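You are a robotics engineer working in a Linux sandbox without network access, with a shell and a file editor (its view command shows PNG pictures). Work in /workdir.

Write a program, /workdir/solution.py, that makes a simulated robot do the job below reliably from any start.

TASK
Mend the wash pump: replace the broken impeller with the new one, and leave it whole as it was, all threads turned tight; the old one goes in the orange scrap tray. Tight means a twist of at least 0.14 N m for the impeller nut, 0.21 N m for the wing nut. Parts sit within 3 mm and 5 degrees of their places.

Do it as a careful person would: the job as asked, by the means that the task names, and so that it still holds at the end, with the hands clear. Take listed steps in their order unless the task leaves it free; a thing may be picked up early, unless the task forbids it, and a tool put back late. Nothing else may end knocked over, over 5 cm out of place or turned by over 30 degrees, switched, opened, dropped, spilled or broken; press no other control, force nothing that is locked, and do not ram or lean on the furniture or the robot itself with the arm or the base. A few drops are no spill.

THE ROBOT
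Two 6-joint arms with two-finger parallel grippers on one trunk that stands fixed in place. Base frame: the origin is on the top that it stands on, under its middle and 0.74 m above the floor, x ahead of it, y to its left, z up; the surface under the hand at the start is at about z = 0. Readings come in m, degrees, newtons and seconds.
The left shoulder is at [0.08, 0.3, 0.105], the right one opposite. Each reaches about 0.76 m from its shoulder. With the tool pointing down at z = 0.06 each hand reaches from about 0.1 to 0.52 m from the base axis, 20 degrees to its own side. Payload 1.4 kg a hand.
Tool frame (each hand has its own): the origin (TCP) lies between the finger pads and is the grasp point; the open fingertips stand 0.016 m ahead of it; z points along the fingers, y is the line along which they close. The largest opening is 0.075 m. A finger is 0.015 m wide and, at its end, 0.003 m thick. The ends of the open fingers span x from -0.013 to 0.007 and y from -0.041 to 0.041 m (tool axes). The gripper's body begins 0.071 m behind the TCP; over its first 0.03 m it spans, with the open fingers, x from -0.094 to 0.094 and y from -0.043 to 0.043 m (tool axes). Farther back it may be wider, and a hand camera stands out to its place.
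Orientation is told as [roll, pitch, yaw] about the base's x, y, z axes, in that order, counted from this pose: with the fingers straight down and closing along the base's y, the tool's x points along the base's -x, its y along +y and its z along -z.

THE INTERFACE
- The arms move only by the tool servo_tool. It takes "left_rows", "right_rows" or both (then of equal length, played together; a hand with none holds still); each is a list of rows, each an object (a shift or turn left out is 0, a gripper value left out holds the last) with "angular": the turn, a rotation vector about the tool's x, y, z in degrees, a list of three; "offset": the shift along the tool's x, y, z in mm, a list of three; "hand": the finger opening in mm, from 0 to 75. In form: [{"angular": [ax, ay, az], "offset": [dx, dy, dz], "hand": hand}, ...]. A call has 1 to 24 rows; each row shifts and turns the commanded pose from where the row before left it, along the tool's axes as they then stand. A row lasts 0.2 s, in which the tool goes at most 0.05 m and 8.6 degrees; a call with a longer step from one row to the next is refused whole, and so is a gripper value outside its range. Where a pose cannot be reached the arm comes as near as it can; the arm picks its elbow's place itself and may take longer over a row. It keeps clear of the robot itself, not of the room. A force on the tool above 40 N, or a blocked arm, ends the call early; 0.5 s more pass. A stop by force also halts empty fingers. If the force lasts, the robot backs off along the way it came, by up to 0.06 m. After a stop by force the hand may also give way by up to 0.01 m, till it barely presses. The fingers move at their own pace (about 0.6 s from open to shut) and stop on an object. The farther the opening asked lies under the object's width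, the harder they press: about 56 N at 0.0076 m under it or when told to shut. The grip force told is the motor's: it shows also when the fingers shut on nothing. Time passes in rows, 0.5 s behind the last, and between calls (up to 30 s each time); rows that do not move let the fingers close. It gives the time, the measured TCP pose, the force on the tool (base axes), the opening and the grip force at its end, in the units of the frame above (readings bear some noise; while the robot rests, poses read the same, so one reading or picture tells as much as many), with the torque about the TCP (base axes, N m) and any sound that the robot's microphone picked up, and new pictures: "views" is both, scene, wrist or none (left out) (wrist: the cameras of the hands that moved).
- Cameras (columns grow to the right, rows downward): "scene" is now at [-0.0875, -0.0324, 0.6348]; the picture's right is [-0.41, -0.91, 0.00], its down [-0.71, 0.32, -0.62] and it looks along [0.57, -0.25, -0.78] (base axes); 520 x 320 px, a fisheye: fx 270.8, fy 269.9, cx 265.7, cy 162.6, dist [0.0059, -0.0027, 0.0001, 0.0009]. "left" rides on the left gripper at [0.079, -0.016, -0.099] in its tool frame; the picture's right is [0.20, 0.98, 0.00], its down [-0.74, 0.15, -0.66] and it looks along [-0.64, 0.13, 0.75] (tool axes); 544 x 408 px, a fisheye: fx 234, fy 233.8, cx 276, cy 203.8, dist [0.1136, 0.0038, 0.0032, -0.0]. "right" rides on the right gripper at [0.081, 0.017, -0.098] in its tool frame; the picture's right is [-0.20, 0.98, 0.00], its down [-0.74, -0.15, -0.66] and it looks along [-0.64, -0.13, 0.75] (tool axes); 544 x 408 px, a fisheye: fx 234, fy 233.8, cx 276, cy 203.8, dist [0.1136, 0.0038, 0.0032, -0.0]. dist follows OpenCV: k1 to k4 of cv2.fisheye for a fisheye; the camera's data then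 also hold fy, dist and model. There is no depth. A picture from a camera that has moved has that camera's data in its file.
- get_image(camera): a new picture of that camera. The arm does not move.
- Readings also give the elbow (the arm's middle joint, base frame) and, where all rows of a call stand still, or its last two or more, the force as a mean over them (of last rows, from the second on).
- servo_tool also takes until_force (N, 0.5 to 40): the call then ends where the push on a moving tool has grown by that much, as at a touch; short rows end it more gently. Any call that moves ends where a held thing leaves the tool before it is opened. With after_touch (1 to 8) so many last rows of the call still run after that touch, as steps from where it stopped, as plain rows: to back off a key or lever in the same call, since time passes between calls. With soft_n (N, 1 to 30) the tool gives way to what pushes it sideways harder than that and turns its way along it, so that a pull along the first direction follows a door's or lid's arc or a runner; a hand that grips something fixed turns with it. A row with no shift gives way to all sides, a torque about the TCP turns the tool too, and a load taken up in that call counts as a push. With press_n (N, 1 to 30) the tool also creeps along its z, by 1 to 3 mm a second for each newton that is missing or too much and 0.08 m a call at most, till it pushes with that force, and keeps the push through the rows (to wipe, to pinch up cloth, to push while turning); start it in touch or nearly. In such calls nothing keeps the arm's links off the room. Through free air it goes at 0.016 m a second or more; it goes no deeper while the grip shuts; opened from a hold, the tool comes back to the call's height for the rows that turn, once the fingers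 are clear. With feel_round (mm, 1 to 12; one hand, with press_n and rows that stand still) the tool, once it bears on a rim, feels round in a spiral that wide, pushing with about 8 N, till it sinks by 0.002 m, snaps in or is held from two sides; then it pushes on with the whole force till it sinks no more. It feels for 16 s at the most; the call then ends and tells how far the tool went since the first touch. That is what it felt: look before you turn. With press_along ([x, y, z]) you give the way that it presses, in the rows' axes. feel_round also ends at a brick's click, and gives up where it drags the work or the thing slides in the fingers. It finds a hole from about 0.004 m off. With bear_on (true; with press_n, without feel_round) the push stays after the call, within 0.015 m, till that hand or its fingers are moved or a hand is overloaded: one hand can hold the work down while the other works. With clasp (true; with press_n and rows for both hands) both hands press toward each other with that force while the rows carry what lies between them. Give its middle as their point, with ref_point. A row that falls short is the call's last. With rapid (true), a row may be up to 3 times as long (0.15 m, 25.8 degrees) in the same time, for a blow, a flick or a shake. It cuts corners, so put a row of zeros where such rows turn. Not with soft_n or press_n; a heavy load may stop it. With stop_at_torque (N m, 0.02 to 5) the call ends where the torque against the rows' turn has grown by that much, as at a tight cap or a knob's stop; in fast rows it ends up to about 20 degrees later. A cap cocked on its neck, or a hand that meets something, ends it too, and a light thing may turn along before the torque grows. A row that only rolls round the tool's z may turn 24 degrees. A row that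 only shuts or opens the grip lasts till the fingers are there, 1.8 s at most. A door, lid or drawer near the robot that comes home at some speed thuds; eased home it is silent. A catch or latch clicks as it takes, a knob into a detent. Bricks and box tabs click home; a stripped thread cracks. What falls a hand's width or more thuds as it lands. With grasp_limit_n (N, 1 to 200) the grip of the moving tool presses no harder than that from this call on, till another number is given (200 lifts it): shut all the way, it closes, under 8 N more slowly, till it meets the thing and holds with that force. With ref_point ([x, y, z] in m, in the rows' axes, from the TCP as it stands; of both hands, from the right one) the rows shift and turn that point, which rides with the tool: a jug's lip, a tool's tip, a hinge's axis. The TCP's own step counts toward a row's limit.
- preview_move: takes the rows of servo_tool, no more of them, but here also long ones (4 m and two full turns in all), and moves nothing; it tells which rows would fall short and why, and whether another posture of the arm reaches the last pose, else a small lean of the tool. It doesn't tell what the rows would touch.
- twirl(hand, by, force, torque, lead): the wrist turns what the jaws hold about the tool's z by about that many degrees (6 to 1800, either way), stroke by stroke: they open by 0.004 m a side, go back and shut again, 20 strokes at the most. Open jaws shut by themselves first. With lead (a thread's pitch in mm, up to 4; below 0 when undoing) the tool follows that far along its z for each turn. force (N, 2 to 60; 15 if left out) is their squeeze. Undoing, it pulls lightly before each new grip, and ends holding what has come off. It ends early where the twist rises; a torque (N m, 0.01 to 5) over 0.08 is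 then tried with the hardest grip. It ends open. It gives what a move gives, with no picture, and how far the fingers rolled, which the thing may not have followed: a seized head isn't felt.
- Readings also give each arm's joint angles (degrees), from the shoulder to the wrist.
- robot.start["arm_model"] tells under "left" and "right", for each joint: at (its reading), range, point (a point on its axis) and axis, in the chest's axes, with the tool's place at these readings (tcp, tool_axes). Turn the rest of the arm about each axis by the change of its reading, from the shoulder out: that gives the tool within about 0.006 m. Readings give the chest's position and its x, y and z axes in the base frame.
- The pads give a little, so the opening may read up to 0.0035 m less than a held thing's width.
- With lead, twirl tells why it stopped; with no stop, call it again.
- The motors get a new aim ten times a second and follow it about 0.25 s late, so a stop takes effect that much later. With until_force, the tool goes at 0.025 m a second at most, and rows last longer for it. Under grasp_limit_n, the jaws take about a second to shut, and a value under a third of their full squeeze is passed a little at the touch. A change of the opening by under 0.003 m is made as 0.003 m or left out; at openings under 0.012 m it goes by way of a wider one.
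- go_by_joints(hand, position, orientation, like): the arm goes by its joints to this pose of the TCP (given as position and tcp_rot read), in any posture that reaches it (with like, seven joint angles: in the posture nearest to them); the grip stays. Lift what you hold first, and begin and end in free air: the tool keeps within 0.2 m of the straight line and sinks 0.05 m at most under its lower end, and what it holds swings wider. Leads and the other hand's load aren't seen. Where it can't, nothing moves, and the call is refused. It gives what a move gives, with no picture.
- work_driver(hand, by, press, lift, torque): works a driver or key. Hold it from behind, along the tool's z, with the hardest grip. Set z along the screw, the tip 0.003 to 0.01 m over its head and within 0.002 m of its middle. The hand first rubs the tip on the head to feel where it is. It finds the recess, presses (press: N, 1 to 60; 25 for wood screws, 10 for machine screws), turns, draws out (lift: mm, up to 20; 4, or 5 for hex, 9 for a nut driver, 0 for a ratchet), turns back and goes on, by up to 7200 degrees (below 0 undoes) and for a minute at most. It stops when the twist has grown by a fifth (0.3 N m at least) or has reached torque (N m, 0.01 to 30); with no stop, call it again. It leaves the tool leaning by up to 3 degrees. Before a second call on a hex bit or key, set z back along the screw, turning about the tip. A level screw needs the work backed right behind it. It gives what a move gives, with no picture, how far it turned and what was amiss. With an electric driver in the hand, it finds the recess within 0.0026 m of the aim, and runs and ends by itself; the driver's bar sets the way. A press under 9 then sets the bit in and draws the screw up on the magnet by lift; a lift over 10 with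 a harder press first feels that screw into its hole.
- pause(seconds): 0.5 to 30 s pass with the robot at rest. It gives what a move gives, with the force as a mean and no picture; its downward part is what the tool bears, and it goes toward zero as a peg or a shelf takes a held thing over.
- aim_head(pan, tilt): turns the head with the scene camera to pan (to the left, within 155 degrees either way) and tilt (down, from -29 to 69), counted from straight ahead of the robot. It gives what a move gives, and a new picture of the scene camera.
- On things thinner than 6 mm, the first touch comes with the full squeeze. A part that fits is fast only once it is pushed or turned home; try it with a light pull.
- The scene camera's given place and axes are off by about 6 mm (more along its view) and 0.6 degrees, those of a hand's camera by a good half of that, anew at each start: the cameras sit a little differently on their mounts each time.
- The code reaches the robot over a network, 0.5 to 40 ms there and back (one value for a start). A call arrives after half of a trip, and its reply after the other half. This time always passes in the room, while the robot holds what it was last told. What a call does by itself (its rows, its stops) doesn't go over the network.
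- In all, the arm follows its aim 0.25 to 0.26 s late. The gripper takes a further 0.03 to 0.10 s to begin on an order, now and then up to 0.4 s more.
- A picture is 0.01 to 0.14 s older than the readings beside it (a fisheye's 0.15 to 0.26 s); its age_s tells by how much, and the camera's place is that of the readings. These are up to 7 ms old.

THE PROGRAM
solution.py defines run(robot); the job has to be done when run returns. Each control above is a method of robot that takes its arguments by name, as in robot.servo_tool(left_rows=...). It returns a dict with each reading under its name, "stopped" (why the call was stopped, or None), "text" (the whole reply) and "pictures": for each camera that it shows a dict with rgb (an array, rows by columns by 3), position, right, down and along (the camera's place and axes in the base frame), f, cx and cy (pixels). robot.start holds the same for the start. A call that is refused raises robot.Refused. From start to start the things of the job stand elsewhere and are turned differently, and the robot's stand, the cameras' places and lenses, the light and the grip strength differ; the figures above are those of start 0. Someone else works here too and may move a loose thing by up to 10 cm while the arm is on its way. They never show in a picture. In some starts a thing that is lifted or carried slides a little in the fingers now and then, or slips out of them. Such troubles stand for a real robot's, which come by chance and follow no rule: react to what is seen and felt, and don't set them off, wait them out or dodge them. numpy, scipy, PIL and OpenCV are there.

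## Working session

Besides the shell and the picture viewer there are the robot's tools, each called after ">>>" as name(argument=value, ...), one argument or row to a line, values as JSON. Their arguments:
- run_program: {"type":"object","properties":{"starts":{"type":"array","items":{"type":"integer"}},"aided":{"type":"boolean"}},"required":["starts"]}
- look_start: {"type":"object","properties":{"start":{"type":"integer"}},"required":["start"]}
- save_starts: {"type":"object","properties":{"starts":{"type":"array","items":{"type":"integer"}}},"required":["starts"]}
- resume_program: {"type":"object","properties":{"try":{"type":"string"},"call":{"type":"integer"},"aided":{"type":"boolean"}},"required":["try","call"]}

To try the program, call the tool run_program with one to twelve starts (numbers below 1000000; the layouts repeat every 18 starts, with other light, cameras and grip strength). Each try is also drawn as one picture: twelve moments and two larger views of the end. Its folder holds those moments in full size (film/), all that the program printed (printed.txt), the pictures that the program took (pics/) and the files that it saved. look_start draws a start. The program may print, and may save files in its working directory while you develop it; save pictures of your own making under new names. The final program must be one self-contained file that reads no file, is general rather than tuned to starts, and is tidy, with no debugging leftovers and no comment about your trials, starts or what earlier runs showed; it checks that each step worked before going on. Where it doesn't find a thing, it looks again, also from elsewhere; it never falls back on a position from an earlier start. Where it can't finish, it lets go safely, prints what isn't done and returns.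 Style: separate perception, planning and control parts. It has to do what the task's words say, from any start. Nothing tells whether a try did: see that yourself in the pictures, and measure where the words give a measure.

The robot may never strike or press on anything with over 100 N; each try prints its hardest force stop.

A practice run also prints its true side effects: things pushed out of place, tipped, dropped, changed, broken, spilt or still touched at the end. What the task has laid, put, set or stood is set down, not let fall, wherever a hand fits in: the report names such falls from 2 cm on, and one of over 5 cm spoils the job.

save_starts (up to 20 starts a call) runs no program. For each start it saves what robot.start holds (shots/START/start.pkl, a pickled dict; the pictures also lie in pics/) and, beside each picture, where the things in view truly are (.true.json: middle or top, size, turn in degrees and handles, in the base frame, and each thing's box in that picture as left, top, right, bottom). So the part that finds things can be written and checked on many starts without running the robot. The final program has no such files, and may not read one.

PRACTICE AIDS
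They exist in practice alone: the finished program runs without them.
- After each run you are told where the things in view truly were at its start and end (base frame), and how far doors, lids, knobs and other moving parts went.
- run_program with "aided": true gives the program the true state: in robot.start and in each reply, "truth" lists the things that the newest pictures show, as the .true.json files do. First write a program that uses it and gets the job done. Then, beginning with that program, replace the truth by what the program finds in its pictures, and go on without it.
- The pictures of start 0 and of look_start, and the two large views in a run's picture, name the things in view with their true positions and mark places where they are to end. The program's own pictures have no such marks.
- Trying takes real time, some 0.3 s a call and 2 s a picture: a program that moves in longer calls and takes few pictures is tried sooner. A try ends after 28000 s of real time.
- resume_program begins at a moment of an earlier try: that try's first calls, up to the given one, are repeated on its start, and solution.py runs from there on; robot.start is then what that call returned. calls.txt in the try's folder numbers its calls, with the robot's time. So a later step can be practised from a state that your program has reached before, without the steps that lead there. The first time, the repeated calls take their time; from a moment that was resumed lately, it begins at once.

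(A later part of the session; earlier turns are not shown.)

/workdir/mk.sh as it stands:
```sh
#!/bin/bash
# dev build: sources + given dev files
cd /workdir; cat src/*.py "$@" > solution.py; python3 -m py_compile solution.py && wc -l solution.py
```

>>> run_program(
  starts=[124,125,126,127,128,129,130,131,132,133,134,135],
  aided=false,
)

```text
start 124: the program ran to its end; ended at 1330 s after 709 calls; force stops 0; side effects: none; picture: runs/031_start124/film.png
truly, at the start (base frame, m): new impeller middle [0.277, -0.107, 0.015], turned -112.0 degrees; guide ring middle [0.26, 0.05, 0.091], turned -90.0 degrees; pump housing middle [0.253, 0.05, 0.104], turned -90.0 degrees; wing nut middle [0.32, 0.05, 0.12], turned -90.0 degrees; wing nut middle [0.226, 0.099, 0.12], turned -90.0 degrees; wing nut middle [0.226, 0.001, 0.12], turned -90.0 degrees; scrap top [0.25, -0.26, 0.012], turned -90.0 degrees; orange scrap tray middle [0.25, -0.26, 0.019], turned -90.0 degrees; teal t-shirt middle [0.311, -0.517, 0.032], its own corners (two of the hem, then the upper outer ends) [[0.315, -0.596, 0.001], [0.307, -0.524, 0.001], [0.409, -0.468, 0.001], [0.234, -0.572, 0.001]], the middle of its top edge [0.333, -0.433, 0.005], 21% lying open; wash pump motor middle [0.26, 0.05, 0.065], turned -90.0 degrees; green parts board middle [0.27, 0.05, 0.004], turned -90.0 degrees; pump leaflet middle [0.597, 0.058, 0.133], turned -92.0 degrees
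truly, at the end (base frame, m): new impeller middle [0.26, 0.051, 0.085], turned 32.0 degrees; guide ring middle [0.259, 0.05, 0.091], turned -90.0 degrees; pump housing middle [0.254, 0.051, 0.104], turned -90.0 degrees; impeller nut middle [0.26, 0.05, 0.099], turned 77.0 degrees; wing nut middle [0.32, 0.05, 0.12], turned 23.0 degrees; wing nut middle [0.226, 0.1, 0.12], turned 20.0 degrees; wing nut middle [0.225, 0.002, 0.12], turned 10.0 degrees; broken impeller middle [0.252, -0.261, 0.019], turned 132.0 degrees; scrap top [0.25, -0.26, 0.012], turned -90.0 degrees; teal t-shirt middle [0.311, -0.517, 0.032], its own corners (two of the hem, then the upper outer ends) [[0.315, -0.596, 0.001], [0.307, -0.524, 0.001], [0.409, -0.468, 0.001], [0.234, -0.572, 0.001]], the middle of its top edge [0.333, -0.433, 0.005], 21% lying open; orange scrap tray middle [0.25, -0.26, 0.019], turned -90.0 degrees
The pump is mended. Tightened to (N m): impeller nut 0.27, wing nut 0.34, wing nut 0.35, wing nut 0.37.

start 125: the program ran to its end; ended at 1353 s after 729 calls; force stops 0; side effects: none; picture: runs/031_start125/film.png
truly, at the start (base frame, m): new impeller middle [0.245, -0.137, 0.015], turned 38.0 degrees; guide ring middle [0.26, 0.0, 0.091], turned -90.0 degrees; pump housing middle [0.253, 0.0, 0.104], turned -90.0 degrees; wing nut middle [0.32, 0.0, 0.12], turned -90.0 degrees; wing nut middle [0.226, 0.049, 0.12], turned -90.0 degrees; wing nut middle [0.226, -0.049, 0.12], turned -90.0 degrees; scrap top [0.25, -0.31, 0.012], turned -90.0 degrees; orange scrap tray middle [0.25, -0.31, 0.019], turned -90.0 degrees; teal t-shirt middle [0.311, -0.567, 0.032], its own corners (two of the hem, then the upper outer ends) [[0.315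, -0.646, 0.001], [0.307, -0.574, 0.001], [0.409, -0.518, 0.001], [0.234, -0.622, 0.001]], the middle of its top edge [0.333, -0.483, 0.005], 21% lying open; pump leaflet middle [0.595, 0.024, 0.133], turned -92.0 degrees; wash pump motor middle [0.26, 0.0, 0.065], turned -90.0 degrees; green parts board middle [0.27, 0.0, 0.004], turned -90.0 degrees
truly, at the end (base frame, m): new impeller middle [0.26, 0.0, 0.085], turned -171.0 degrees; guide ring middle [0.26, 0.001, 0.091], turned -90.0 degrees; pump housing middle [0.253, 0.001, 0.104], turned -90.0 degrees; impeller nut middle [0.26, 0.0, 0.099], turned 58.0 degrees; wing nut middle [0.32, 0.0, 0.12], turned 24.0 degrees; wing nut middle [0.226, 0.05, 0.12], turned 14.0 degrees; wing nut middle [0.225, -0.049, 0.12], turned 127.0 degrees; broken impeller middle [0.252, -0.311, 0.019], turned -104.0 degrees; scrap top [0.25, -0.312, 0.012], turned -90.0 degrees; teal t-shirt middle [0.311, -0.567, 0.032], its own corners (two of the hem, then the upper outer ends) [[0.315, -0.646, 0.001], [0.307, -0.574, 0.001], [0.409, -0.518, 0.001], [0.234, -0.622, 0.001]], the middle of its top edge [0.333, -0.483, 0.005], 21% lying open; orange scrap tray middle [0.25, -0.312, 0.019], turned -90.0 degrees
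The pump is mended. Tightened to (N m): impeller nut 0.31, wing nut 0.36, wing nut 0.38, wing nut 0.38.

start 126: the program ran to its end; ended at 1352 s after 734 calls; force stops 0; side effects: none; picture: runs/031_start126/film.png
truly, at the start (base frame, m): new impeller middle [0.222, -0.261, 0.015], turned 57.0 degrees; guide ring middle [0.26, -0.1, 0.091], turned -90.0 degrees; pump housing middle [0.253, -0.1, 0.104], turned -90.0 degrees; wing nut middle [0.32, -0.1, 0.12], turned -90.0 degrees; wing nut middle [0.226, -0.051, 0.12], turned -90.0 degrees; wing nut middle [0.226, -0.149, 0.12], turned -90.0 degrees; scrap top [0.229, -0.386, 0.012], turned 171.0 degrees; orange scrap tray middle [0.229, -0.386, 0.019], turned 171.0 degrees; wash pump motor middle [0.26, -0.1, 0.065], turned -90.0 degrees; pump leaflet middle [0.602, -0.124, 0.133], turned -90.0 degrees; green parts board middle [0.27, -0.1, 0.004], turned -90.0 degrees; teal t-shirt middle [0.311, -0.667, 0.032], its own corners (two of the hem, then the upper outer ends) [[0.315, -0.746, 0.001], [0.307, -0.674, 0.001], [0.409, -0.618, 0.001], [0.234, -0.722, 0.001]], the middle of its top edge [0.333, -0.583, 0.005], 21% lying open
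truly, at the end (base frame, m): guide ring middle [0.26, -0.099, 0.091], turned -89.0 degrees; pump housing middle [0.253, -0.099, 0.104], turned -90.0 degrees; impeller nut middle [0.26, -0.099, 0.099], turned 164.0 degrees; wing nut middle [0.32, -0.099, 0.12], turned 106.0 degrees; wing nut middle [0.225, -0.05, 0.12], turned 130.0 degrees; wing nut middle [0.225, -0.149, 0.12], turned 115.0 degrees; broken impeller middle [0.228, -0.384, 0.019], turned -117.0 degrees; scrap top [0.229, -0.386, 0.012], turned 171.0 degrees; orange scrap tray middle [0.229, -0.386, 0.019], turned 171.0 degrees; teal t-shirt middle [0.311, -0.667, 0.032], its own corners (two of the hem, then the upper outer ends) [[0.315, -0.746, 0.001], [0.307, -0.674, 0.001], [0.409, -0.618, 0.001], [0.234, -0.722, 0.001]], the middle of its top edge [0.333, -0.583, 0.005], 21% lying open; wash pump motor middle [0.26, -0.099, 0.065], turned -90.0 degrees
The pump is mended. Tightened to (N m): impeller nut 0.28, wing nut 0.38, wing nut 0.36, wing nut 0.35.

start 127: the program ran to its end; ended at 1378 s after 734 calls; force stops 0; side effects: none; picture: runs/031_start127/film.png
truly, at the start (base frame, m): new impeller middle [0.136, -0.203, 0.015], turned -54.0 degrees; guide ring middle [0.26, 0.0, 0.091], turned -90.0 degrees; pump housing middle [0.253, 0.0, 0.104], turned -90.0 degrees; wing nut middle [0.32, 0.0, 0.12], turned -90.0 degrees; wing nut middle [0.226, 0.049, 0.12], turned -90.0 degrees; wing nut middle [0.226, -0.049, 0.12], turned -90.0 degrees; scrap top [0.25, -0.31, 0.012], turned -90.0 degrees; orange scrap tray middle [0.25, -0.31, 0.019], turned -90.0 degrees; teal t-shirt middle [0.311, -0.567, 0.032], its own corners (two of the hem, then the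 upper outer ends) [[0.315, -0.646, 0.001], [0.307, -0.574, 0.001], [0.409, -0.518, 0.001], [0.234, -0.622, 0.001]], the middle of its top edge [0.333, -0.483, 0.005], 21% lying open; wash pump motor middle [0.26, 0.0, 0.065], turned -90.0 degrees; green parts board middle [0.27, 0.0, 0.004], turned -90.0 degrees; pump leaflet middle [0.595, 0.0, 0.133], turned -90.0 degrees
truly, at the end (base frame, m): guide ring middle [0.259, 0.0, 0.091], turned -90.0 degrees; pump housing middle [0.254, 0.0, 0.104], turned -90.0 degrees; impeller nut middle [0.26, 0.0, 0.099], turned 59.0 degrees; wing nut middle [0.32, 0.0, 0.12], turned 122.0 degrees; wing nut middle [0.226, 0.049, 0.12], turned 18.0 degrees; wing nut middle [0.226, -0.049, 0.12], turned 126.0 degrees; broken impeller middle [0.249, -0.31, 0.019], turned -105.0 degrees; scrap top [0.25, -0.31, 0.012], turned -90.0 degrees; teal t-shirt middle [0.311, -0.567, 0.032], its own corners (two of the hem, then the upper outer ends) [[0.315, -0.646, 0.001], [0.307, -0.574, 0.001], [0.409, -0.518, 0.001], [0.234, -0.622, 0.001]], the middle of its top edge [0.333, -0.483, 0.005], 21% lying open; orange scrap tray middle [0.25, -0.31, 0.019], turned -90.0 degrees
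Trying to take off the housing: the housing has slipped out of the fingers.
The pump is mended. Tightened to (N m): impeller nut 0.28, wing nut 0.36, wing nut 0.35, wing nut 0.38.

start 128: the program ran to its end; ended at 1389 s after 739 calls; force stops 0; side effects: none; picture: runs/031_start128/film.png
truly, at the start (base frame, m): new impeller middle [0.289, -0.155, 0.015], turned 44.0 degrees; pump housing middle [0.253, 0.0, 0.104], turned -90.0 degrees; wing nut middle [0.32, 0.0, 0.12], turned -90.0 degrees; wing nut middle [0.226, 0.049, 0.12], turned -90.0 degrees; wing nut middle [0.226, -0.049, 0.12], turned -90.0 degrees; scrap top [0.25, -0.31, 0.012], turned -90.0 degrees; orange scrap tray middle [0.25, -0.31, 0.019], turned -90.0 degrees; teal t-shirt middle [0.311, -0.567, 0.032], its own corners (two of the hem, then the upper outer ends) [[0.315, -0.646, 0.001], [0.307, -0.574, 0.001], [0.409, -0.518, 0.001], [0.234, -0.622, 0.001]], the middle of its top edge [0.333, -0.483, 0.005], 21% lying open; wash pump motor middle [0.26, 0.0, 0.065], turned -90.0 degrees; green parts board middle [0.27, 0.0, 0.004], turned -90.0 degrees; pump leaflet middle [0.6, -0.013, 0.133], turned -89.0 degrees
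truly, at the end (base frame, m): new impeller middle [0.26, 0.0, 0.085], turned 128.0 degrees; guide ring middle [0.26, 0.001, 0.091], turned -90.0 degrees; pump housing middle [0.254, 0.0, 0.104], turned -90.0 degrees; impeller nut middle [0.26, 0.0, 0.099], turned 61.0 degrees; wing nut middle [0.32, 0.0, 0.12], turned 25.0 degrees; wing nut middle [0.226, 0.05, 0.12], turned 16.0 degrees; wing nut middle [0.226, -0.049, 0.12], turned 127.0 degrees; broken impeller middle [0.249, -0.313, 0.019], turned -107.0 degrees; scrap top [0.25, -0.31, 0.012], turned -90.0 degrees; teal t-shirt middle [0.311, -0.567, 0.032], its own corners (two of the hem, then the upper outer ends) [[0.315, -0.646, 0.001], [0.307, -0.574, 0.001], [0.409, -0.518, 0.001], [0.234, -0.622, 0.001]], the middle of its top edge [0.333, -0.483, 0.005], 21% lying open; orange scrap tray middle [0.25, -0.31, 0.019], turned -90.0 degrees
Trying to take off the wing nut: the wing nut has slipped out of the fingers.
The pump is mended. Tightened to (N m): impeller nut 0.30, wing nut 0.35, wing nut 0.36, wing nut 0.35.

start 129: the program ran to its end; ended at 1411 s after 768 calls; force stops 0; side effects: none; picture: runs/031_start129/film.png
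truly, at the start (base frame, m): new impeller middle [0.14, -0.174, 0.015], turned 14.0 degrees; pump housing middle [0.253, 0.0, 0.104], turned -90.0 degrees; wing nut middle [0.32, 0.0, 0.12], turned -90.0 degrees; wing nut middle [0.226, 0.049, 0.12], turned -90.0 degrees; wing nut middle [0.226, -0.049, 0.12], turned -90.0 degrees; scrap top [0.269, -0.258, 0.012], turned 36.0 degrees; orange scrap tray middle [0.269, -0.258, 0.019], turned 36.0 degrees; teal t-shirt middle [0.311, -0.567, 0.032], its own corners (two of the hem, then the upper outer ends) [[0.315, -0.646, 0.001], [0.307, -0.574, 0.001], [0.409, -0.518, 0.001], [0.234, -0.622, 0.001]], the middle of its top edge [0.333, -0.483, 0.005], 21% lying open; wash pump motor middle [0.26, 0.0, 0.065], turned -90.0 degrees; green parts board middle [0.27, 0.0, 0.004], turned -90.0 degrees; pump leaflet middle [0.603, 0.003, 0.133], turned -90.0 degrees
truly, at the end (base frame, m): guide ring middle [0.26, 0.0, 0.091], turned -91.0 degrees; pump housing middle [0.253, 0.001, 0.104], turned -90.0 degrees; impeller nut middle [0.26, 0.0, 0.099], turned 51.0 degrees; wing nut middle [0.32, 0.0, 0.12], turned 125.0 degrees; wing nut middle [0.226, 0.05, 0.12], turned 15.0 degrees; wing nut middle [0.224, -0.048, 0.12], turned 131.0 degrees; broken impeller middle [0.268, -0.257, 0.019], turned -60.0 degrees; scrap top [0.269, -0.258, 0.012], turned 36.0 degrees; teal t-shirt middle [0.311, -0.567, 0.032], its own corners (two of the hem, then the upper outer ends) [[0.315, -0.646, 0.001], [0.307, -0.574, 0.001], [0.409, -0.518, 0.001], [0.234, -0.622, 0.001]], the middle of its top edge [0.333, -0.483, 0.005], 21% lying open; orange scrap tray middle [0.269, -0.258, 0.019], turned 36.0 degrees
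Trying to fit the wing nut: the wing nut has slipped out of the fingers.
The pump is mended. Tightened to (N m): impeller nut 0.28, wing nut 0.34, wing nut 0.34, wing nut 0.34.

start 130: the program ran to its end; ended at 1384 s after 749 calls; force stops 0; side effects: none; picture: runs/031_start130/film.png
truly, at the start (base frame, m): new impeller middle [0.132, -0.069, 0.015], turned -125.0 degrees; guide ring middle [0.26, 0.0, 0.091], turned -90.0 degrees; pump housing middle [0.253, 0.0, 0.104], turned -90.0 degrees; wing nut middle [0.32, 0.0, 0.12], turned -90.0 degrees; wing nut middle [0.226, 0.049, 0.12], turned -90.0 degrees; wing nut middle [0.226, -0.049, 0.12], turned -90.0 degrees; scrap top [0.25, -0.31, 0.012], turned -90.0 degrees; orange scrap tray middle [0.25, -0.31, 0.019], turned -90.0 degrees; teal t-shirt middle [0.311, -0.567, 0.032], its own corners (two of the hem, then the upper outer ends) [[0.315, -0.646, 0.001], [0.307, -0.574, 0.001], [0.409, -0.518, 0.001], [0.234, -0.622, 0.001]], the middle of its top edge [0.333, -0.483, 0.005], 21% lying open; pump leaflet middle [0.596, 0.024, 0.133], turned -91.0 degrees; wash pump motor middle [0.26, 0.0, 0.065], turned -90.0 degrees; green parts board middle [0.27, 0.0, 0.004], turned -90.0 degrees
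truly, at the end (base frame, m): new impeller middle [0.261, 0.001, 0.085], turned -157.0 degrees; guide ring middle [0.26, 0.0, 0.091], turned -101.0 degrees; pump housing middle [0.254, 0.0, 0.104], turned -91.0 degrees; impeller nut middle [0.261, 0.001, 0.099], turned 74.0 degrees; wing nut middle [0.321, 0.0, 0.12], turned 24.0 degrees; wing nut middle [0.227, 0.05, 0.12], turned 16.0 degrees; wing nut middle [0.226, -0.048, 0.12], turned 130.0 degrees; broken impeller middle [0.253, -0.312, 0.019], turned -104.0 degrees; scrap top [0.25, -0.312, 0.012], turned -90.0 degrees; teal t-shirt middle [0.311, -0.567, 0.032], its own corners (two of the hem, then the upper outer ends) [[0.315, -0.646, 0.001], [0.307, -0.574, 0.001], [0.409, -0.518, 0.001], [0.234, -0.622, 0.001]], the middle of its top edge [0.333, -0.483, 0.005], 21% lying open; orange scrap tray middle [0.25, -0.312, 0.019], turned -90.0 degrees
Trying to fit the guide ring: the guide ring has slipped out of the fingers.
The pump is mended. Tightened to (N m): impeller nut 0.27, wing nut 0.38, wing nut 0.36, wing nut 0.33.

start 131: the program ran to its end; ended at 1359 s after 729 calls; force stops 0; side effects: none; picture: runs/031_start131/film.png
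truly, at the start (base frame, m): new impeller middle [0.254, -0.142, 0.015], turned -99.0 degrees; pump housing middle [0.253, 0.05, 0.104], turned -90.0 degrees; wing nut middle [0.32, 0.05, 0.12], turned -90.0 degrees; wing nut middle [0.226, 0.099, 0.12], turned -90.0 degrees; wing nut middle [0.226, 0.001, 0.12], turned -90.0 degrees; scrap top [0.25, -0.26, 0.012], turned -90.0 degrees; orange scrap tray middle [0.25, -0.26, 0.019], turned -90.0 degrees; teal t-shirt middle [0.311, -0.517, 0.032], its own corners (two of the hem, then the upper outer ends) [[0.315, -0.596, 0.001], [0.307, -0.524, 0.001], [0.409, -0.468, 0.001], [0.234, -0.572, 0.001]], the middle of its top edge [0.333, -0.433, 0.005], 21% lying open; wash pump motor middle [0.26, 0.05, 0.065], turned -90.0 degrees; green parts board middle [0.27, 0.05, 0.004], turned -90.0 degrees; pump leaflet middle [0.595, 0.05, 0.133], turned -90.0 degrees
truly, at the end (base frame, m): new impeller middle [0.26, 0.05, 0.085], turned -137.0 degrees; guide ring middle [0.26, 0.051, 0.091], turned -90.0 degrees; pump housing middle [0.254, 0.05, 0.104], turned -90.0 degrees; impeller nut middle [0.26, 0.05, 0.099], turned 78.0 degrees; wing nut middle [0.32, 0.05, 0.12], turned 30.0 degrees; wing nut middle [0.226, 0.099, 0.12], turned 22.0 degrees; wing nut middle [0.225, 0.001, 0.12], turned 134.0 degrees; broken impeller middle [0.248, -0.26, 0.019], turned -78.0 degrees; scrap top [0.25, -0.26, 0.012], turned -90.0 degrees; teal t-shirt middle [0.311, -0.517, 0.032], its own corners (two of the hem, then the upper outer ends) [[0.315, -0.596, 0.001], [0.307, -0.524, 0.001], [0.409, -0.468, 0.001], [0.234, -0.572, 0.001]], the middle of its top edge [0.333, -0.433, 0.005], 21% lying open; orange scrap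 tray middle [0.25, -0.26, 0.019], turned -90.0 degrees
The pump is mended. Tightened to (N m): impeller nut 0.34, wing nut 0.35, wing nut 0.38, wing nut 0.34.

start 132: the program ran to its end; ended at 1560 s after 883 calls; force stops 0; side effects: none; picture: runs/031_start132/film.png
truly, at the start (base frame, m): new impeller middle [0.103, -0.129, 0.011], turned -145.0 degrees; guide ring middle [0.26, 0.0, 0.091], turned -90.0 degrees; pump housing middle [0.253, 0.0, 0.104], turned -90.0 degrees; wing nut middle [0.32, 0.0, 0.12], turned -90.0 degrees; wing nut middle [0.226, 0.049, 0.12], turned -90.0 degrees; wing nut middle [0.226, -0.049, 0.12], turned -90.0 degrees; scrap top [0.246, -0.258, 0.012], turned -8.0 degrees; orange scrap tray middle [0.246, -0.258, 0.019], turned -8.0 degrees; teal t-shirt middle [0.311, -0.567, 0.032], its own corners (two of the hem, then the upper outer ends) [[0.315, -0.646, 0.001], [0.307, -0.574, 0.001], [0.409, -0.518, 0.001], [0.234, -0.622, 0.001]], the middle of its top edge [0.333, -0.483, 0.005], 21% lying open; wash pump motor middle [0.26, 0.0, 0.065], turned -90.0 degrees; green parts board middle [0.27, 0.0, 0.004], turned -90.0 degrees; pump leaflet middle [0.595, 0.0, 0.133], turned -90.0 degrees
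truly, at the end (base frame, m): new impeller middle [0.26, 0.0, 0.085], turned -141.0 degrees; guide ring middle [0.259, 0.0, 0.091], turned -98.0 degrees; pump housing middle [0.253, 0.0, 0.104], turned -90.0 degrees; impeller nut middle [0.26, 0.0, 0.099], turned 43.0 degrees; wing nut middle [0.32, 0.0, 0.12], turned 24.0 degrees; wing nut middle [0.226, 0.049, 0.12], turned 17.0 degrees; wing nut middle [0.225, -0.049, 0.12], turned 127.0 degrees; broken impeller middle [0.248, -0.256, 0.019], turned -119.0 degrees; scrap top [0.246, -0.258, 0.012], turned -9.0 degrees; teal t-shirt middle [0.311, -0.567, 0.032], its own corners (two of the hem, then the upper outer ends) [[0.315, -0.646, 0.001], [0.307, -0.574, 0.001], [0.409, -0.518, 0.001], [0.234, -0.622, 0.001]], the middle of its top edge [0.333, -0.483, 0.005], 21% lying open; orange scrap tray middle [0.246, -0.258, 0.019], turned -9.0 degrees
Trying to take off the guide ring: the guide ring has slipped out of the fingers.
Trying to fit the new impeller: the new impeller does not go on.
Trying to fit the new impeller: the new impeller does not go on.
Trying to fit the guide ring: the guide ring has slipped out of the fingers.
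The pump is mended. Tightened to (N m): impeller nut 0.31, wing nut 0.34, wing nut 0.35, wing nut 0.36.

start 133: the program ran to its end; ended at 1394 s after 740 calls; force stops 0; side effects: none; picture: runs/031_start133/film.png
truly, at the start (base frame, m): new impeller middle [0.244, -0.212, 0.015], turned -5.0 degrees; guide ring middle [0.26, 0.0, 0.091], turned -90.0 degrees; pump housing middle [0.253, 0.0, 0.104], turned -90.0 degrees; wing nut middle [0.32, 0.0, 0.12], turned -90.0 degrees; wing nut middle [0.226, 0.049, 0.12], turned -90.0 degrees; wing nut middle [0.226, -0.049, 0.12], turned -90.0 degrees; scrap top [0.25, -0.31, 0.012], turned -90.0 degrees; orange scrap tray middle [0.25, -0.31, 0.019], turned -90.0 degrees; teal t-shirt middle [0.311, -0.567, 0.032], its own corners (two of the hem, then the upper outer ends) [[0.315, -0.646, 0.001], [0.307, -0.574, 0.001], [0.409, -0.518, 0.001], [0.234, -0.622, 0.001]], the middle of its top edge [0.333, -0.483, 0.005], 21% lying open; wash pump motor middle [0.26, 0.0, 0.065], turned -90.0 degrees; green parts board middle [0.27, 0.0, 0.004], turned -90.0 degrees; pump leaflet middle [0.595, 0.0, 0.133], turned -90.0 degrees
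truly, at the end (base frame, m): guide ring middle [0.26, 0.001, 0.091], turned -90.0 degrees; pump housing middle [0.253, 0.0, 0.104], turned -90.0 degrees; impeller nut middle [0.26, 0.0, 0.099], turned 62.0 degrees; wing nut middle [0.32, 0.0, 0.12], turned 124.0 degrees; wing nut middle [0.226, 0.049, 0.12], turned 16.0 degrees; wing nut middle [0.226, -0.049, 0.12], turned 127.0 degrees; broken impeller middle [0.25, -0.31, 0.019], turned -105.0 degrees; scrap top [0.25, -0.31, 0.012], turned -90.0 degrees; teal t-shirt middle [0.311, -0.567, 0.032], its own corners (two of the hem, then the upper outer ends) [[0.315, -0.646, 0.001], [0.307, -0.574, 0.001], [0.409, -0.518, 0.001], [0.234, -0.622, 0.001]], the middle of its top edge [0.333, -0.483, 0.005], 21% lying open; orange scrap tray middle [0.25, -0.31, 0.019], turned -90.0 degrees
The pump is mended. Tightened to (N m): impeller nut 0.32, wing nut 0.36, wing nut 0.40, wing nut 0.34.

start 134: the program ran to its end; ended at 1350 s after 735 calls; force stops 0; side effects: none; picture: runs/031_start134/film.png
truly, at the start (base frame, m): new impeller middle [0.236, -0.201, 0.015], turned 69.0 degrees; guide ring middle [0.26, 0.0, 0.091], turned -90.0 degrees; pump housing middle [0.253, 0.0, 0.104], turned -90.0 degrees; wing nut middle [0.32, 0.0, 0.12], turned -90.0 degrees; wing nut middle [0.226, 0.049, 0.12], turned -90.0 degrees; wing nut middle [0.226, -0.049, 0.12], turned -90.0 degrees; scrap top [0.25, -0.31, 0.012], turned -90.0 degrees; orange scrap tray middle [0.25, -0.31, 0.019], turned -90.0 degrees; teal t-shirt middle [0.311, -0.567, 0.032], its own corners (two of the hem, then the upper outer ends) [[0.315, -0.646, 0.001], [0.307, -0.574, 0.001], [0.409, -0.518, 0.001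], [0.234, -0.622, 0.001]], the middle of its top edge [0.333, -0.483, 0.005], 21% lying open; wash pump motor middle [0.26, 0.0, 0.065], turned -90.0 degrees; green parts board middle [0.27, 0.0, 0.004], turned -90.0 degrees; pump leaflet middle [0.595, 0.009, 0.133], turned -92.0 degrees
truly, at the end (base frame, m): guide ring middle [0.26, 0.001, 0.091], turned -90.0 degrees; pump housing middle [0.254, 0.0, 0.104], turned -90.0 degrees; impeller nut middle [0.26, 0.0, 0.099], turned 64.0 degrees; wing nut middle [0.32, 0.0, 0.12], turned 120.0 degrees; wing nut middle [0.226, 0.049, 0.12], turned 17.0 degrees; wing nut middle [0.226, -0.049, 0.12], turned 133.0 degrees; broken impeller middle [0.249, -0.31, 0.019], turned -105.0 degrees; scrap top [0.25, -0.31, 0.012], turned -90.0 degrees; teal t-shirt middle [0.311, -0.567, 0.032], its own corners (two of the hem, then the upper outer ends) [[0.315, -0.646, 0.001], [0.307, -0.574, 0.001], [0.409, -0.518, 0.001], [0.234, -0.622, 0.001]], the middle of its top edge [0.333, -0.483, 0.005], 21% lying open; orange scrap tray middle [0.25, -0.31, 0.019], turned -90.0 degrees
The pump is mended. Tightened to (N m): impeller nut 0.26, wing nut 0.38, wing nut 0.34, wing nut 0.36.

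start 135: the program ran to its end; ended at 1334 s after 724 calls; force stops 0; side effects: none; picture: runs/031_start135/film.png
truly, at the start (base frame, m): new impeller middle [0.195, -0.141, 0.015], turned -71.0 degrees; pump housing middle [0.253, 0.0, 0.104], turned -90.0 degrees; wing nut middle [0.32, 0.0, 0.12], turned -90.0 degrees; wing nut middle [0.226, 0.049, 0.12], turned -90.0 degrees; wing nut middle [0.226, -0.049, 0.12], turned -90.0 degrees; scrap top [0.25, -0.31, 0.012], turned -90.0 degrees; orange scrap tray middle [0.25, -0.31, 0.019], turned -90.0 degrees; teal t-shirt middle [0.311, -0.567, 0.032], its own corners (two of the hem, then the upper outer ends) [[0.315, -0.646, 0.001], [0.307, -0.574, 0.001], [0.409, -0.518, 0.001], [0.234, -0.622, 0.001]], the middle of its top edge [0.333, -0.483, 0.005], 21% lying open; pump leaflet middle [0.605, -0.059, 0.133], turned -90.0 degrees; wash pump motor middle [0.26, 0.0, 0.065], turned -90.0 degrees; green parts board middle [0.27, 0.0, 0.004], turned -90.0 degrees
truly, at the end (base frame, m): guide ring middle [0.26, 0.001, 0.091], turned -90.0 degrees; pump housing middle [0.253, 0.001, 0.104], turned -90.0 degrees; impeller nut middle [0.26, 0.0, 0.099], turned 59.0 degrees; wing nut middle [0.32, 0.0, 0.12], turned -46.0 degrees; wing nut middle [0.226, 0.049, 0.12], turned 15.0 degrees; wing nut middle [0.226, -0.049, 0.12], turned 130.0 degrees; broken impeller middle [0.249, -0.307, 0.019], turned -104.0 degrees; scrap top [0.25, -0.31, 0.012], turned -90.0 degrees; teal t-shirt middle [0.311, -0.567, 0.032], its own corners (two of the hem, then the upper outer ends) [[0.315, -0.646, 0.001], [0.307, -0.574, 0.001], [0.409, -0.518, 0.001], [0.234, -0.622, 0.001]],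 the middle of its top edge [0.333, -0.483, 0.005], 21% lying open; orange scrap tray middle [0.25, -0.31, 0.019], turned -90.0 degrees
The pump is mended. Tightened to (N m): impeller nut 0.27, wing nut 0.35, wing nut 0.35, wing nut 0.35.
```

```bash
cd /workdir; ls runs/031_start132 runs/031_start132/film; cat /tmp/pp.py; python3 - <<'EOF'
from PIL import Image
import glob
ims=[Image.open(f'runs/031_start{s}/film.png') for s in range(124,136)]
print(ims[0].size)
EOF
grep -n -iE "left the tool|stopped" runs/031_start1{27,28,29,30,32}/calls.txt | grep -v -i torque | cut -c1-220 | head -40
```

```text
runs/031_start132:
calls.txt
film
film.png
pics
printed.txt
solution.py

runs/031_start132/film:
00_0s.png
01_48s.png
02_93s.png
03_152s.png
04_243s.png
05_376s.png
06_521s.png
07_677s.png
08_840s.png
09_1038s.png
10_1278s.png
11_1560s.png
"""pp.py cols run call... : the program's pictures at calls of a plain run (cropped round the fingers)"""
import sys,cv2,glob,os,numpy as np; sys.path.insert(0,'/workdir/dev'); from tools import tile
run=sys.argv[2]; calls=[int(l.split()[0]) for l in open(f'/workdir/runs/{run}/calls.txt') if l.split()[3] in ('get_image','aim_head')]
files=sorted(glob.glob(f'/workdir/runs/{run}/pics/*.png'),key=lambda f:int(os.path.basename(f).split('_')[0]))[-len(calls):]
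ims=[]
for a in sys.argv[3:]:
    full=a.endswith('f'); n=min(c for c in calls if c>=int(a.rstrip('f'))); im=cv2.imread(files[calls.index(n)])
    im=cv2.resize(im,(400,300),interpolation=cv2.INTER_AREA) if full else cv2.resize(im[100:250,185:385],(400,300),interpolation=cv2.INTER_CUBIC)
    im=(255*(im/255)**0.7).astype(np.uint8); cv2.putText(im,str(n),(3,14),0,.5,(0,255,255),1); ims.append(im)
tile(ims,int(sys.argv[1]),'/workdir/v/pics.png')
(1280, 1000)
```

View /workdir/runs/031_start132/film.png

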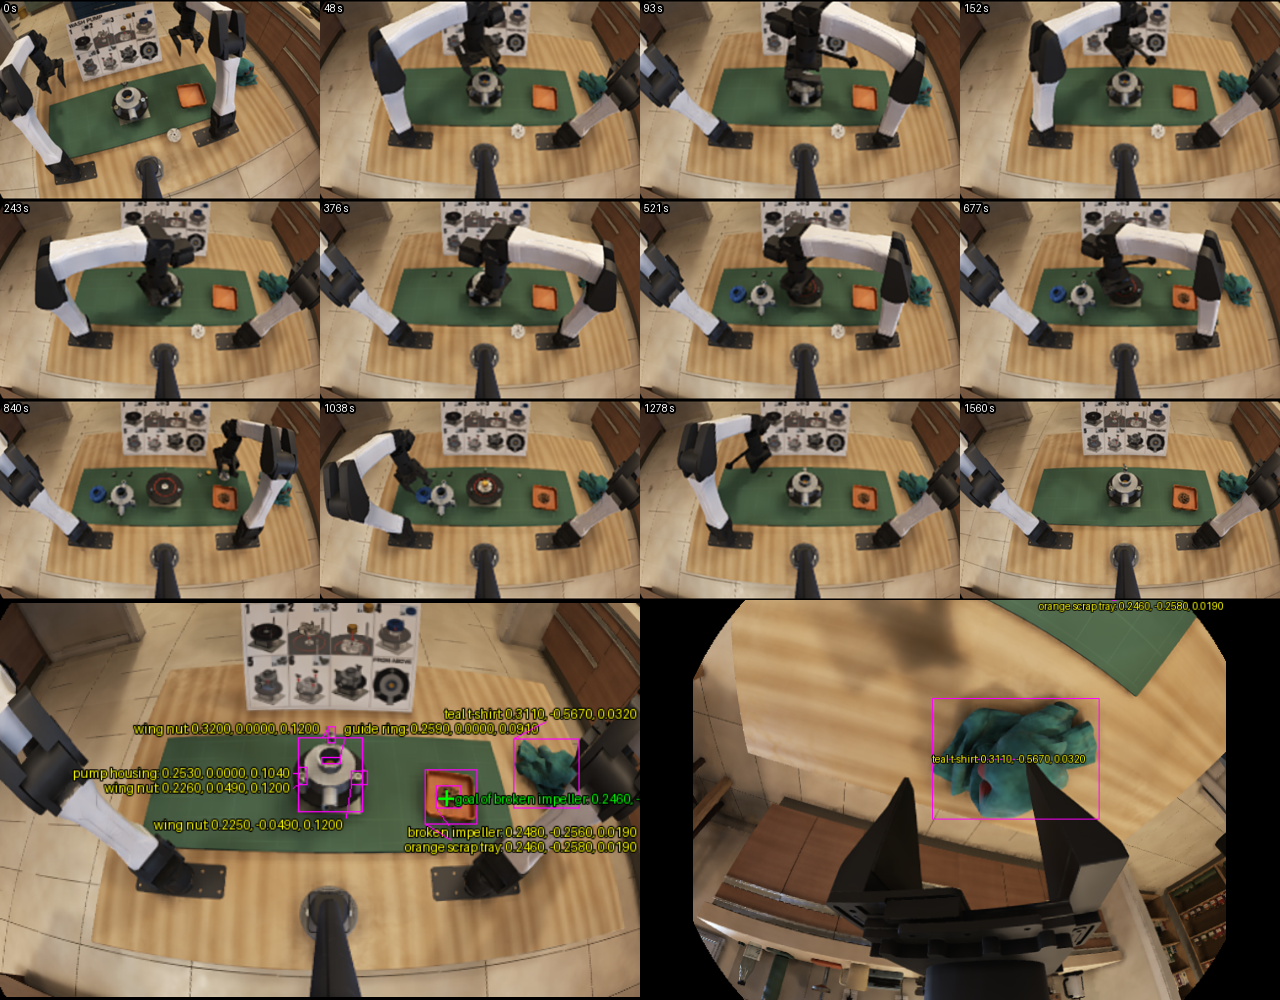

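```bash
cd /workdir; head -3 runs/031_start132/calls.txt | cut -c1-300; awk '$2>=655 && $2<=960' runs/031_start132/calls.txt | cut -c1-150 | head -190
```

```text
1 0.8 s go_by_joints
2 4.7 s servo_tool
3 5.5 s go_by_joints
349 655.6 s servo_tool
350 657.2 s servo_tool
351 659.2 s servo_tool
352 659.2 s get_image
353 660.4 s go_by_joints
354 665.7 s servo_tool
355 666.5 s servo_tool
356 666.5 s get_image
357 667.5 s go_by_joints
358 668.6 s servo_tool
359 668.6 s get_image
360 670.2 s servo_tool
361 671.3 s servo_tool
362 672.5 s servo_tool
363 674.2 s servo_tool
364 676.7 s servo_tool
365 676.8 s get_image
366 680.0 s servo_tool
367 680.0 s get_image
368 681.6 s servo_tool
369 682.8 s servo_tool
370 683.9 s servo_tool
371 685.6 s servo_tool
372 688.2 s servo_tool
373 688.2 s get_image
374 691.4 s servo_tool
375 691.4 s get_image
376 693.1 s servo_tool
377 694.2 s servo_tool
378 695.3 s servo_tool
379 697.0 s servo_tool
380 699.5 s servo_tool
381 700.4 s servo_tool
382 700.5 s get_image
383 703.3 s servo_tool
384 703.3 s get_image
385 704.9 s servo_tool
386 706.0 s servo_tool
387 707.2 s servo_tool
388 708.3 s servo_tool
389 709.4 s servo_tool
390 711.0 s servo_tool
391 713.3 s servo_tool
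392 714.3 s servo_tool
393 714.3 s get_image
394 717.1 s servo_tool
395 718.1 s go_by_joints
396 723.2 s servo_tool
397 723.3 s get_image
398 725.0 s servo_tool
399 726.5 s servo_tool
400 727.8 s servo_tool
401 730.0 s servo_tool
402 732.3 s servo_tool
403 732.3 s get_image
404 733.6 s servo_tool
405 736.5 s servo_tool
406 737.4 s go_by_joints
407 738.7 s servo_tool
408 738.7 s get_image
409 741.0 s servo_tool
410 741.0 s get_image
411 742.5 s servo_tool
412 743.7 s servo_tool
413 744.8 s servo_tool
414 746.1 s servo_tool
415 747.7 s servo_tool
416 749.2 s servo_tool
417 749.2 s get_image
418 750.2 s go_by_joints
419 755.2 s servo_tool
420 755.2 s get_image
421 756.2 s go_by_joints
422 757.4 s servo_tool
423 757.4 s get_image
424 759.1 s servo_tool
425 760.2 s servo_tool
426 761.4 s servo_tool
427 762.5 s servo_tool
428 764.2 s servo_tool
429 767.0 s servo_tool
430 767.0 s get_image
431 770.3 s servo_tool
432 770.3 s get_image
433 772.0 s servo_tool
434 773.1 s servo_tool
435 774.2 s servo_tool
436 775.4 s servo_tool
437 776.5 s servo_tool
438 778.0 s servo_tool
439 780.6 s servo_tool
440 780.6 s get_image
441 783.9 s servo_tool
442 783.9 s get_image
443 785.3 s servo_tool
444 786.5 s servo_tool
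445 787.6 s servo_tool
446 788.7 s servo_tool
447 789.9 s servo_tool
448 791.4 s servo_tool
449 793.9 s servo_tool
450 794.8 s servo_tool
451 794.8 s get_image
452 797.7 s servo_tool
453 797.7 s get_image
454 799.3 s servo_tool
455 800.5 s servo_tool
456 801.6 s servo_tool
457 802.7 s servo_tool
458 804.4 s servo_tool
459 806.9 s servo_tool
460 807.8 s servo_tool
461 807.8 s get_image
462 810.7 s servo_tool
463 811.6 s go_by_joints
464 816.8 s servo_tool
465 816.8 s get_image
466 818.5 s servo_tool
467 820.0 s servo_tool
468 821.2 s servo_tool
469 822.6 s servo_tool
470 824.9 s servo_tool
471 824.9 s get_image
472 826.4 s servo_tool
473 829.3 s servo_tool
474 830.2 s go_by_joints
475 831.5 s servo_tool
476 831.5 s get_image
477 833.8 s servo_tool
478 833.8 s get_image
479 835.3 s servo_tool
480 836.5 s servo_tool
481 837.6 s servo_tool
482 838.9 s servo_tool
483 840.4 s servo_tool
484 842.0 s servo_tool
485 842.0 s get_image
486 843.0 s go_by_joints
487 847.2 s servo_tool
488 847.2 s get_image
489 848.2 s go_by_joints
490 849.3 s servo_tool
491 849.4 s get_image
492 851.0 s servo_tool
493 852.1 s servo_tool
494 853.2 s servo_tool
495 854.4 s servo_tool
496 855.5 s servo_tool
497 857.0 s servo_tool
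498 859.8 s servo_tool
499 859.8 s get_image
500 861.8 s servo_tool
501 864.0 s servo_tool
502 864.0 s get_image
503 865.5 s go_by_joints
504 869.8 s servo_tool
505 869.8 s get_image
506 872.0 s servo_tool
507 872.1 s get_image
508 873.5 s servo_tool
509 874.7 s servo_tool
510 876.0 s servo_tool
511 877.5 s servo_tool
512 879.1 s servo_tool
513 879.1 s get_image
514 880.1 s go_by_joints
515 885.7 s servo_tool
516 887.4 s servo_tool
517 887.4 s get_image
518 888.4 s go_by_joints
519 889.6 s servo_tool
520 889.6 s get_image
521 891.0 s servo_tool
522 892.1 s servo_tool
523 893.3 s servo_tool
524 894.4 s servo_tool
525 895.5 s servo_tool
526 897.1 s servo_tool
527 898.8 s servo_tool
528 898.8 s get_image
529 904.7 s servo_tool
530 907.4 s servo_tool
531 912.2 s servo_tool
532 915.1 s servo_tool
533 915.2 s get_image
534 916.5 s servo_tool
535 922.8 s servo_tool
536 926.0 s servo_tool
537 929.5 s servo_tool
538 932.3 s servo_tool
```

```bash
cd /workdir; python3 /tmp/pp.py 5 031_start132 344 347 352 356 359 365 367 373 382 384 393 403 410 417 423 430 440 451 461 485 491 499 502 507
```

```text
(no output)
```

View /workdir/v/pics.png

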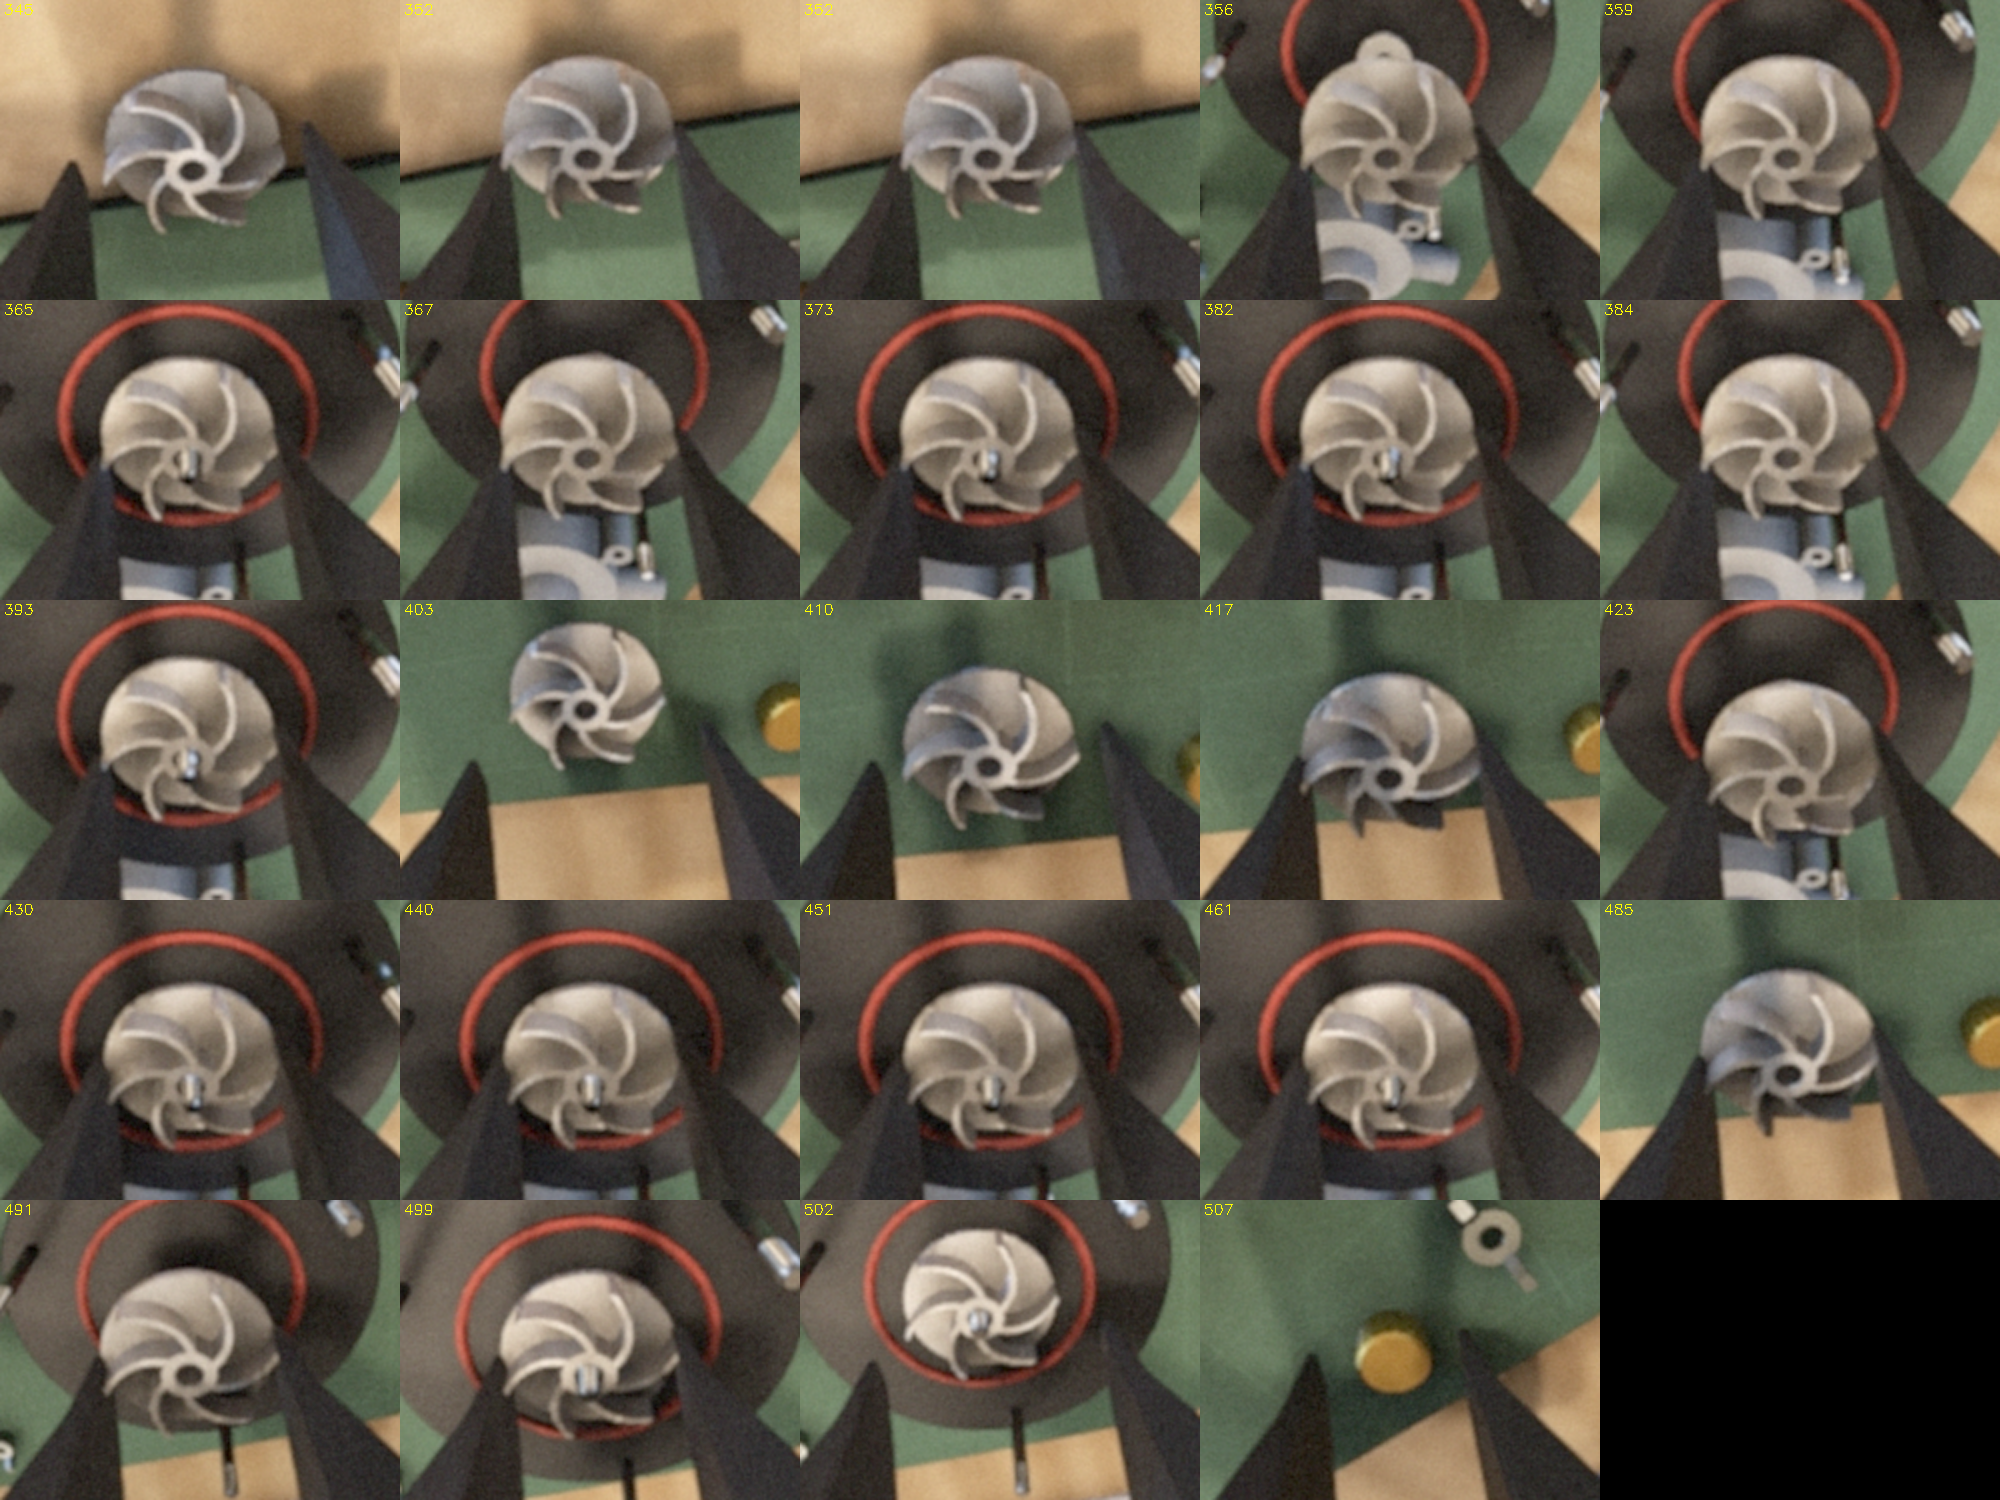

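```bash
cd /workdir; grep -n "RESUME" dev/spy.py | head -5; ./mk.sh dev/spy.py; for s in 127 128 129 130 132; do echo "== $s"; awk '{ if (NR>1 && $2-p>7 && $4!="get_image") print prev " -> " $0; p=$2; prev=$0}' runs/031_start$s/calls.txt | head -20; done
```

```text
7:RESUME = None      # (try, call)
215:    TRACE = open('trace.txt', 'w'); SPY = Spy(robot, RESUME[1] if RESUME else 0)
216:    JOB = thaw(load_snap(*RESUME), SPY) if RESUME else Job(SPY)
2559 solution.py
== 127
5 9.8 s aim_head -> 6 19.5 s go_by_joints
== 128
5 10.4 s aim_head -> 6 21.0 s go_by_joints
158 308.9 s get_image -> 159 319.7 s go_by_joints
394 729.8 s get_image -> 395 736.9 s servo_tool
539 974.3 s get_image -> 540 981.8 s servo_tool
== 129
5 9.6 s aim_head -> 6 19.3 s go_by_joints
608 1090.5 s get_image -> 609 1103.8 s go_by_joints
714 1290.2 s get_image -> 715 1297.7 s servo_tool
== 130
5 10.0 s aim_head -> 6 19.9 s go_by_joints
621 1125.2 s get_image -> 622 1132.3 s servo_tool
== 132
5 10.3 s aim_head -> 6 20.6 s go_by_joints
```

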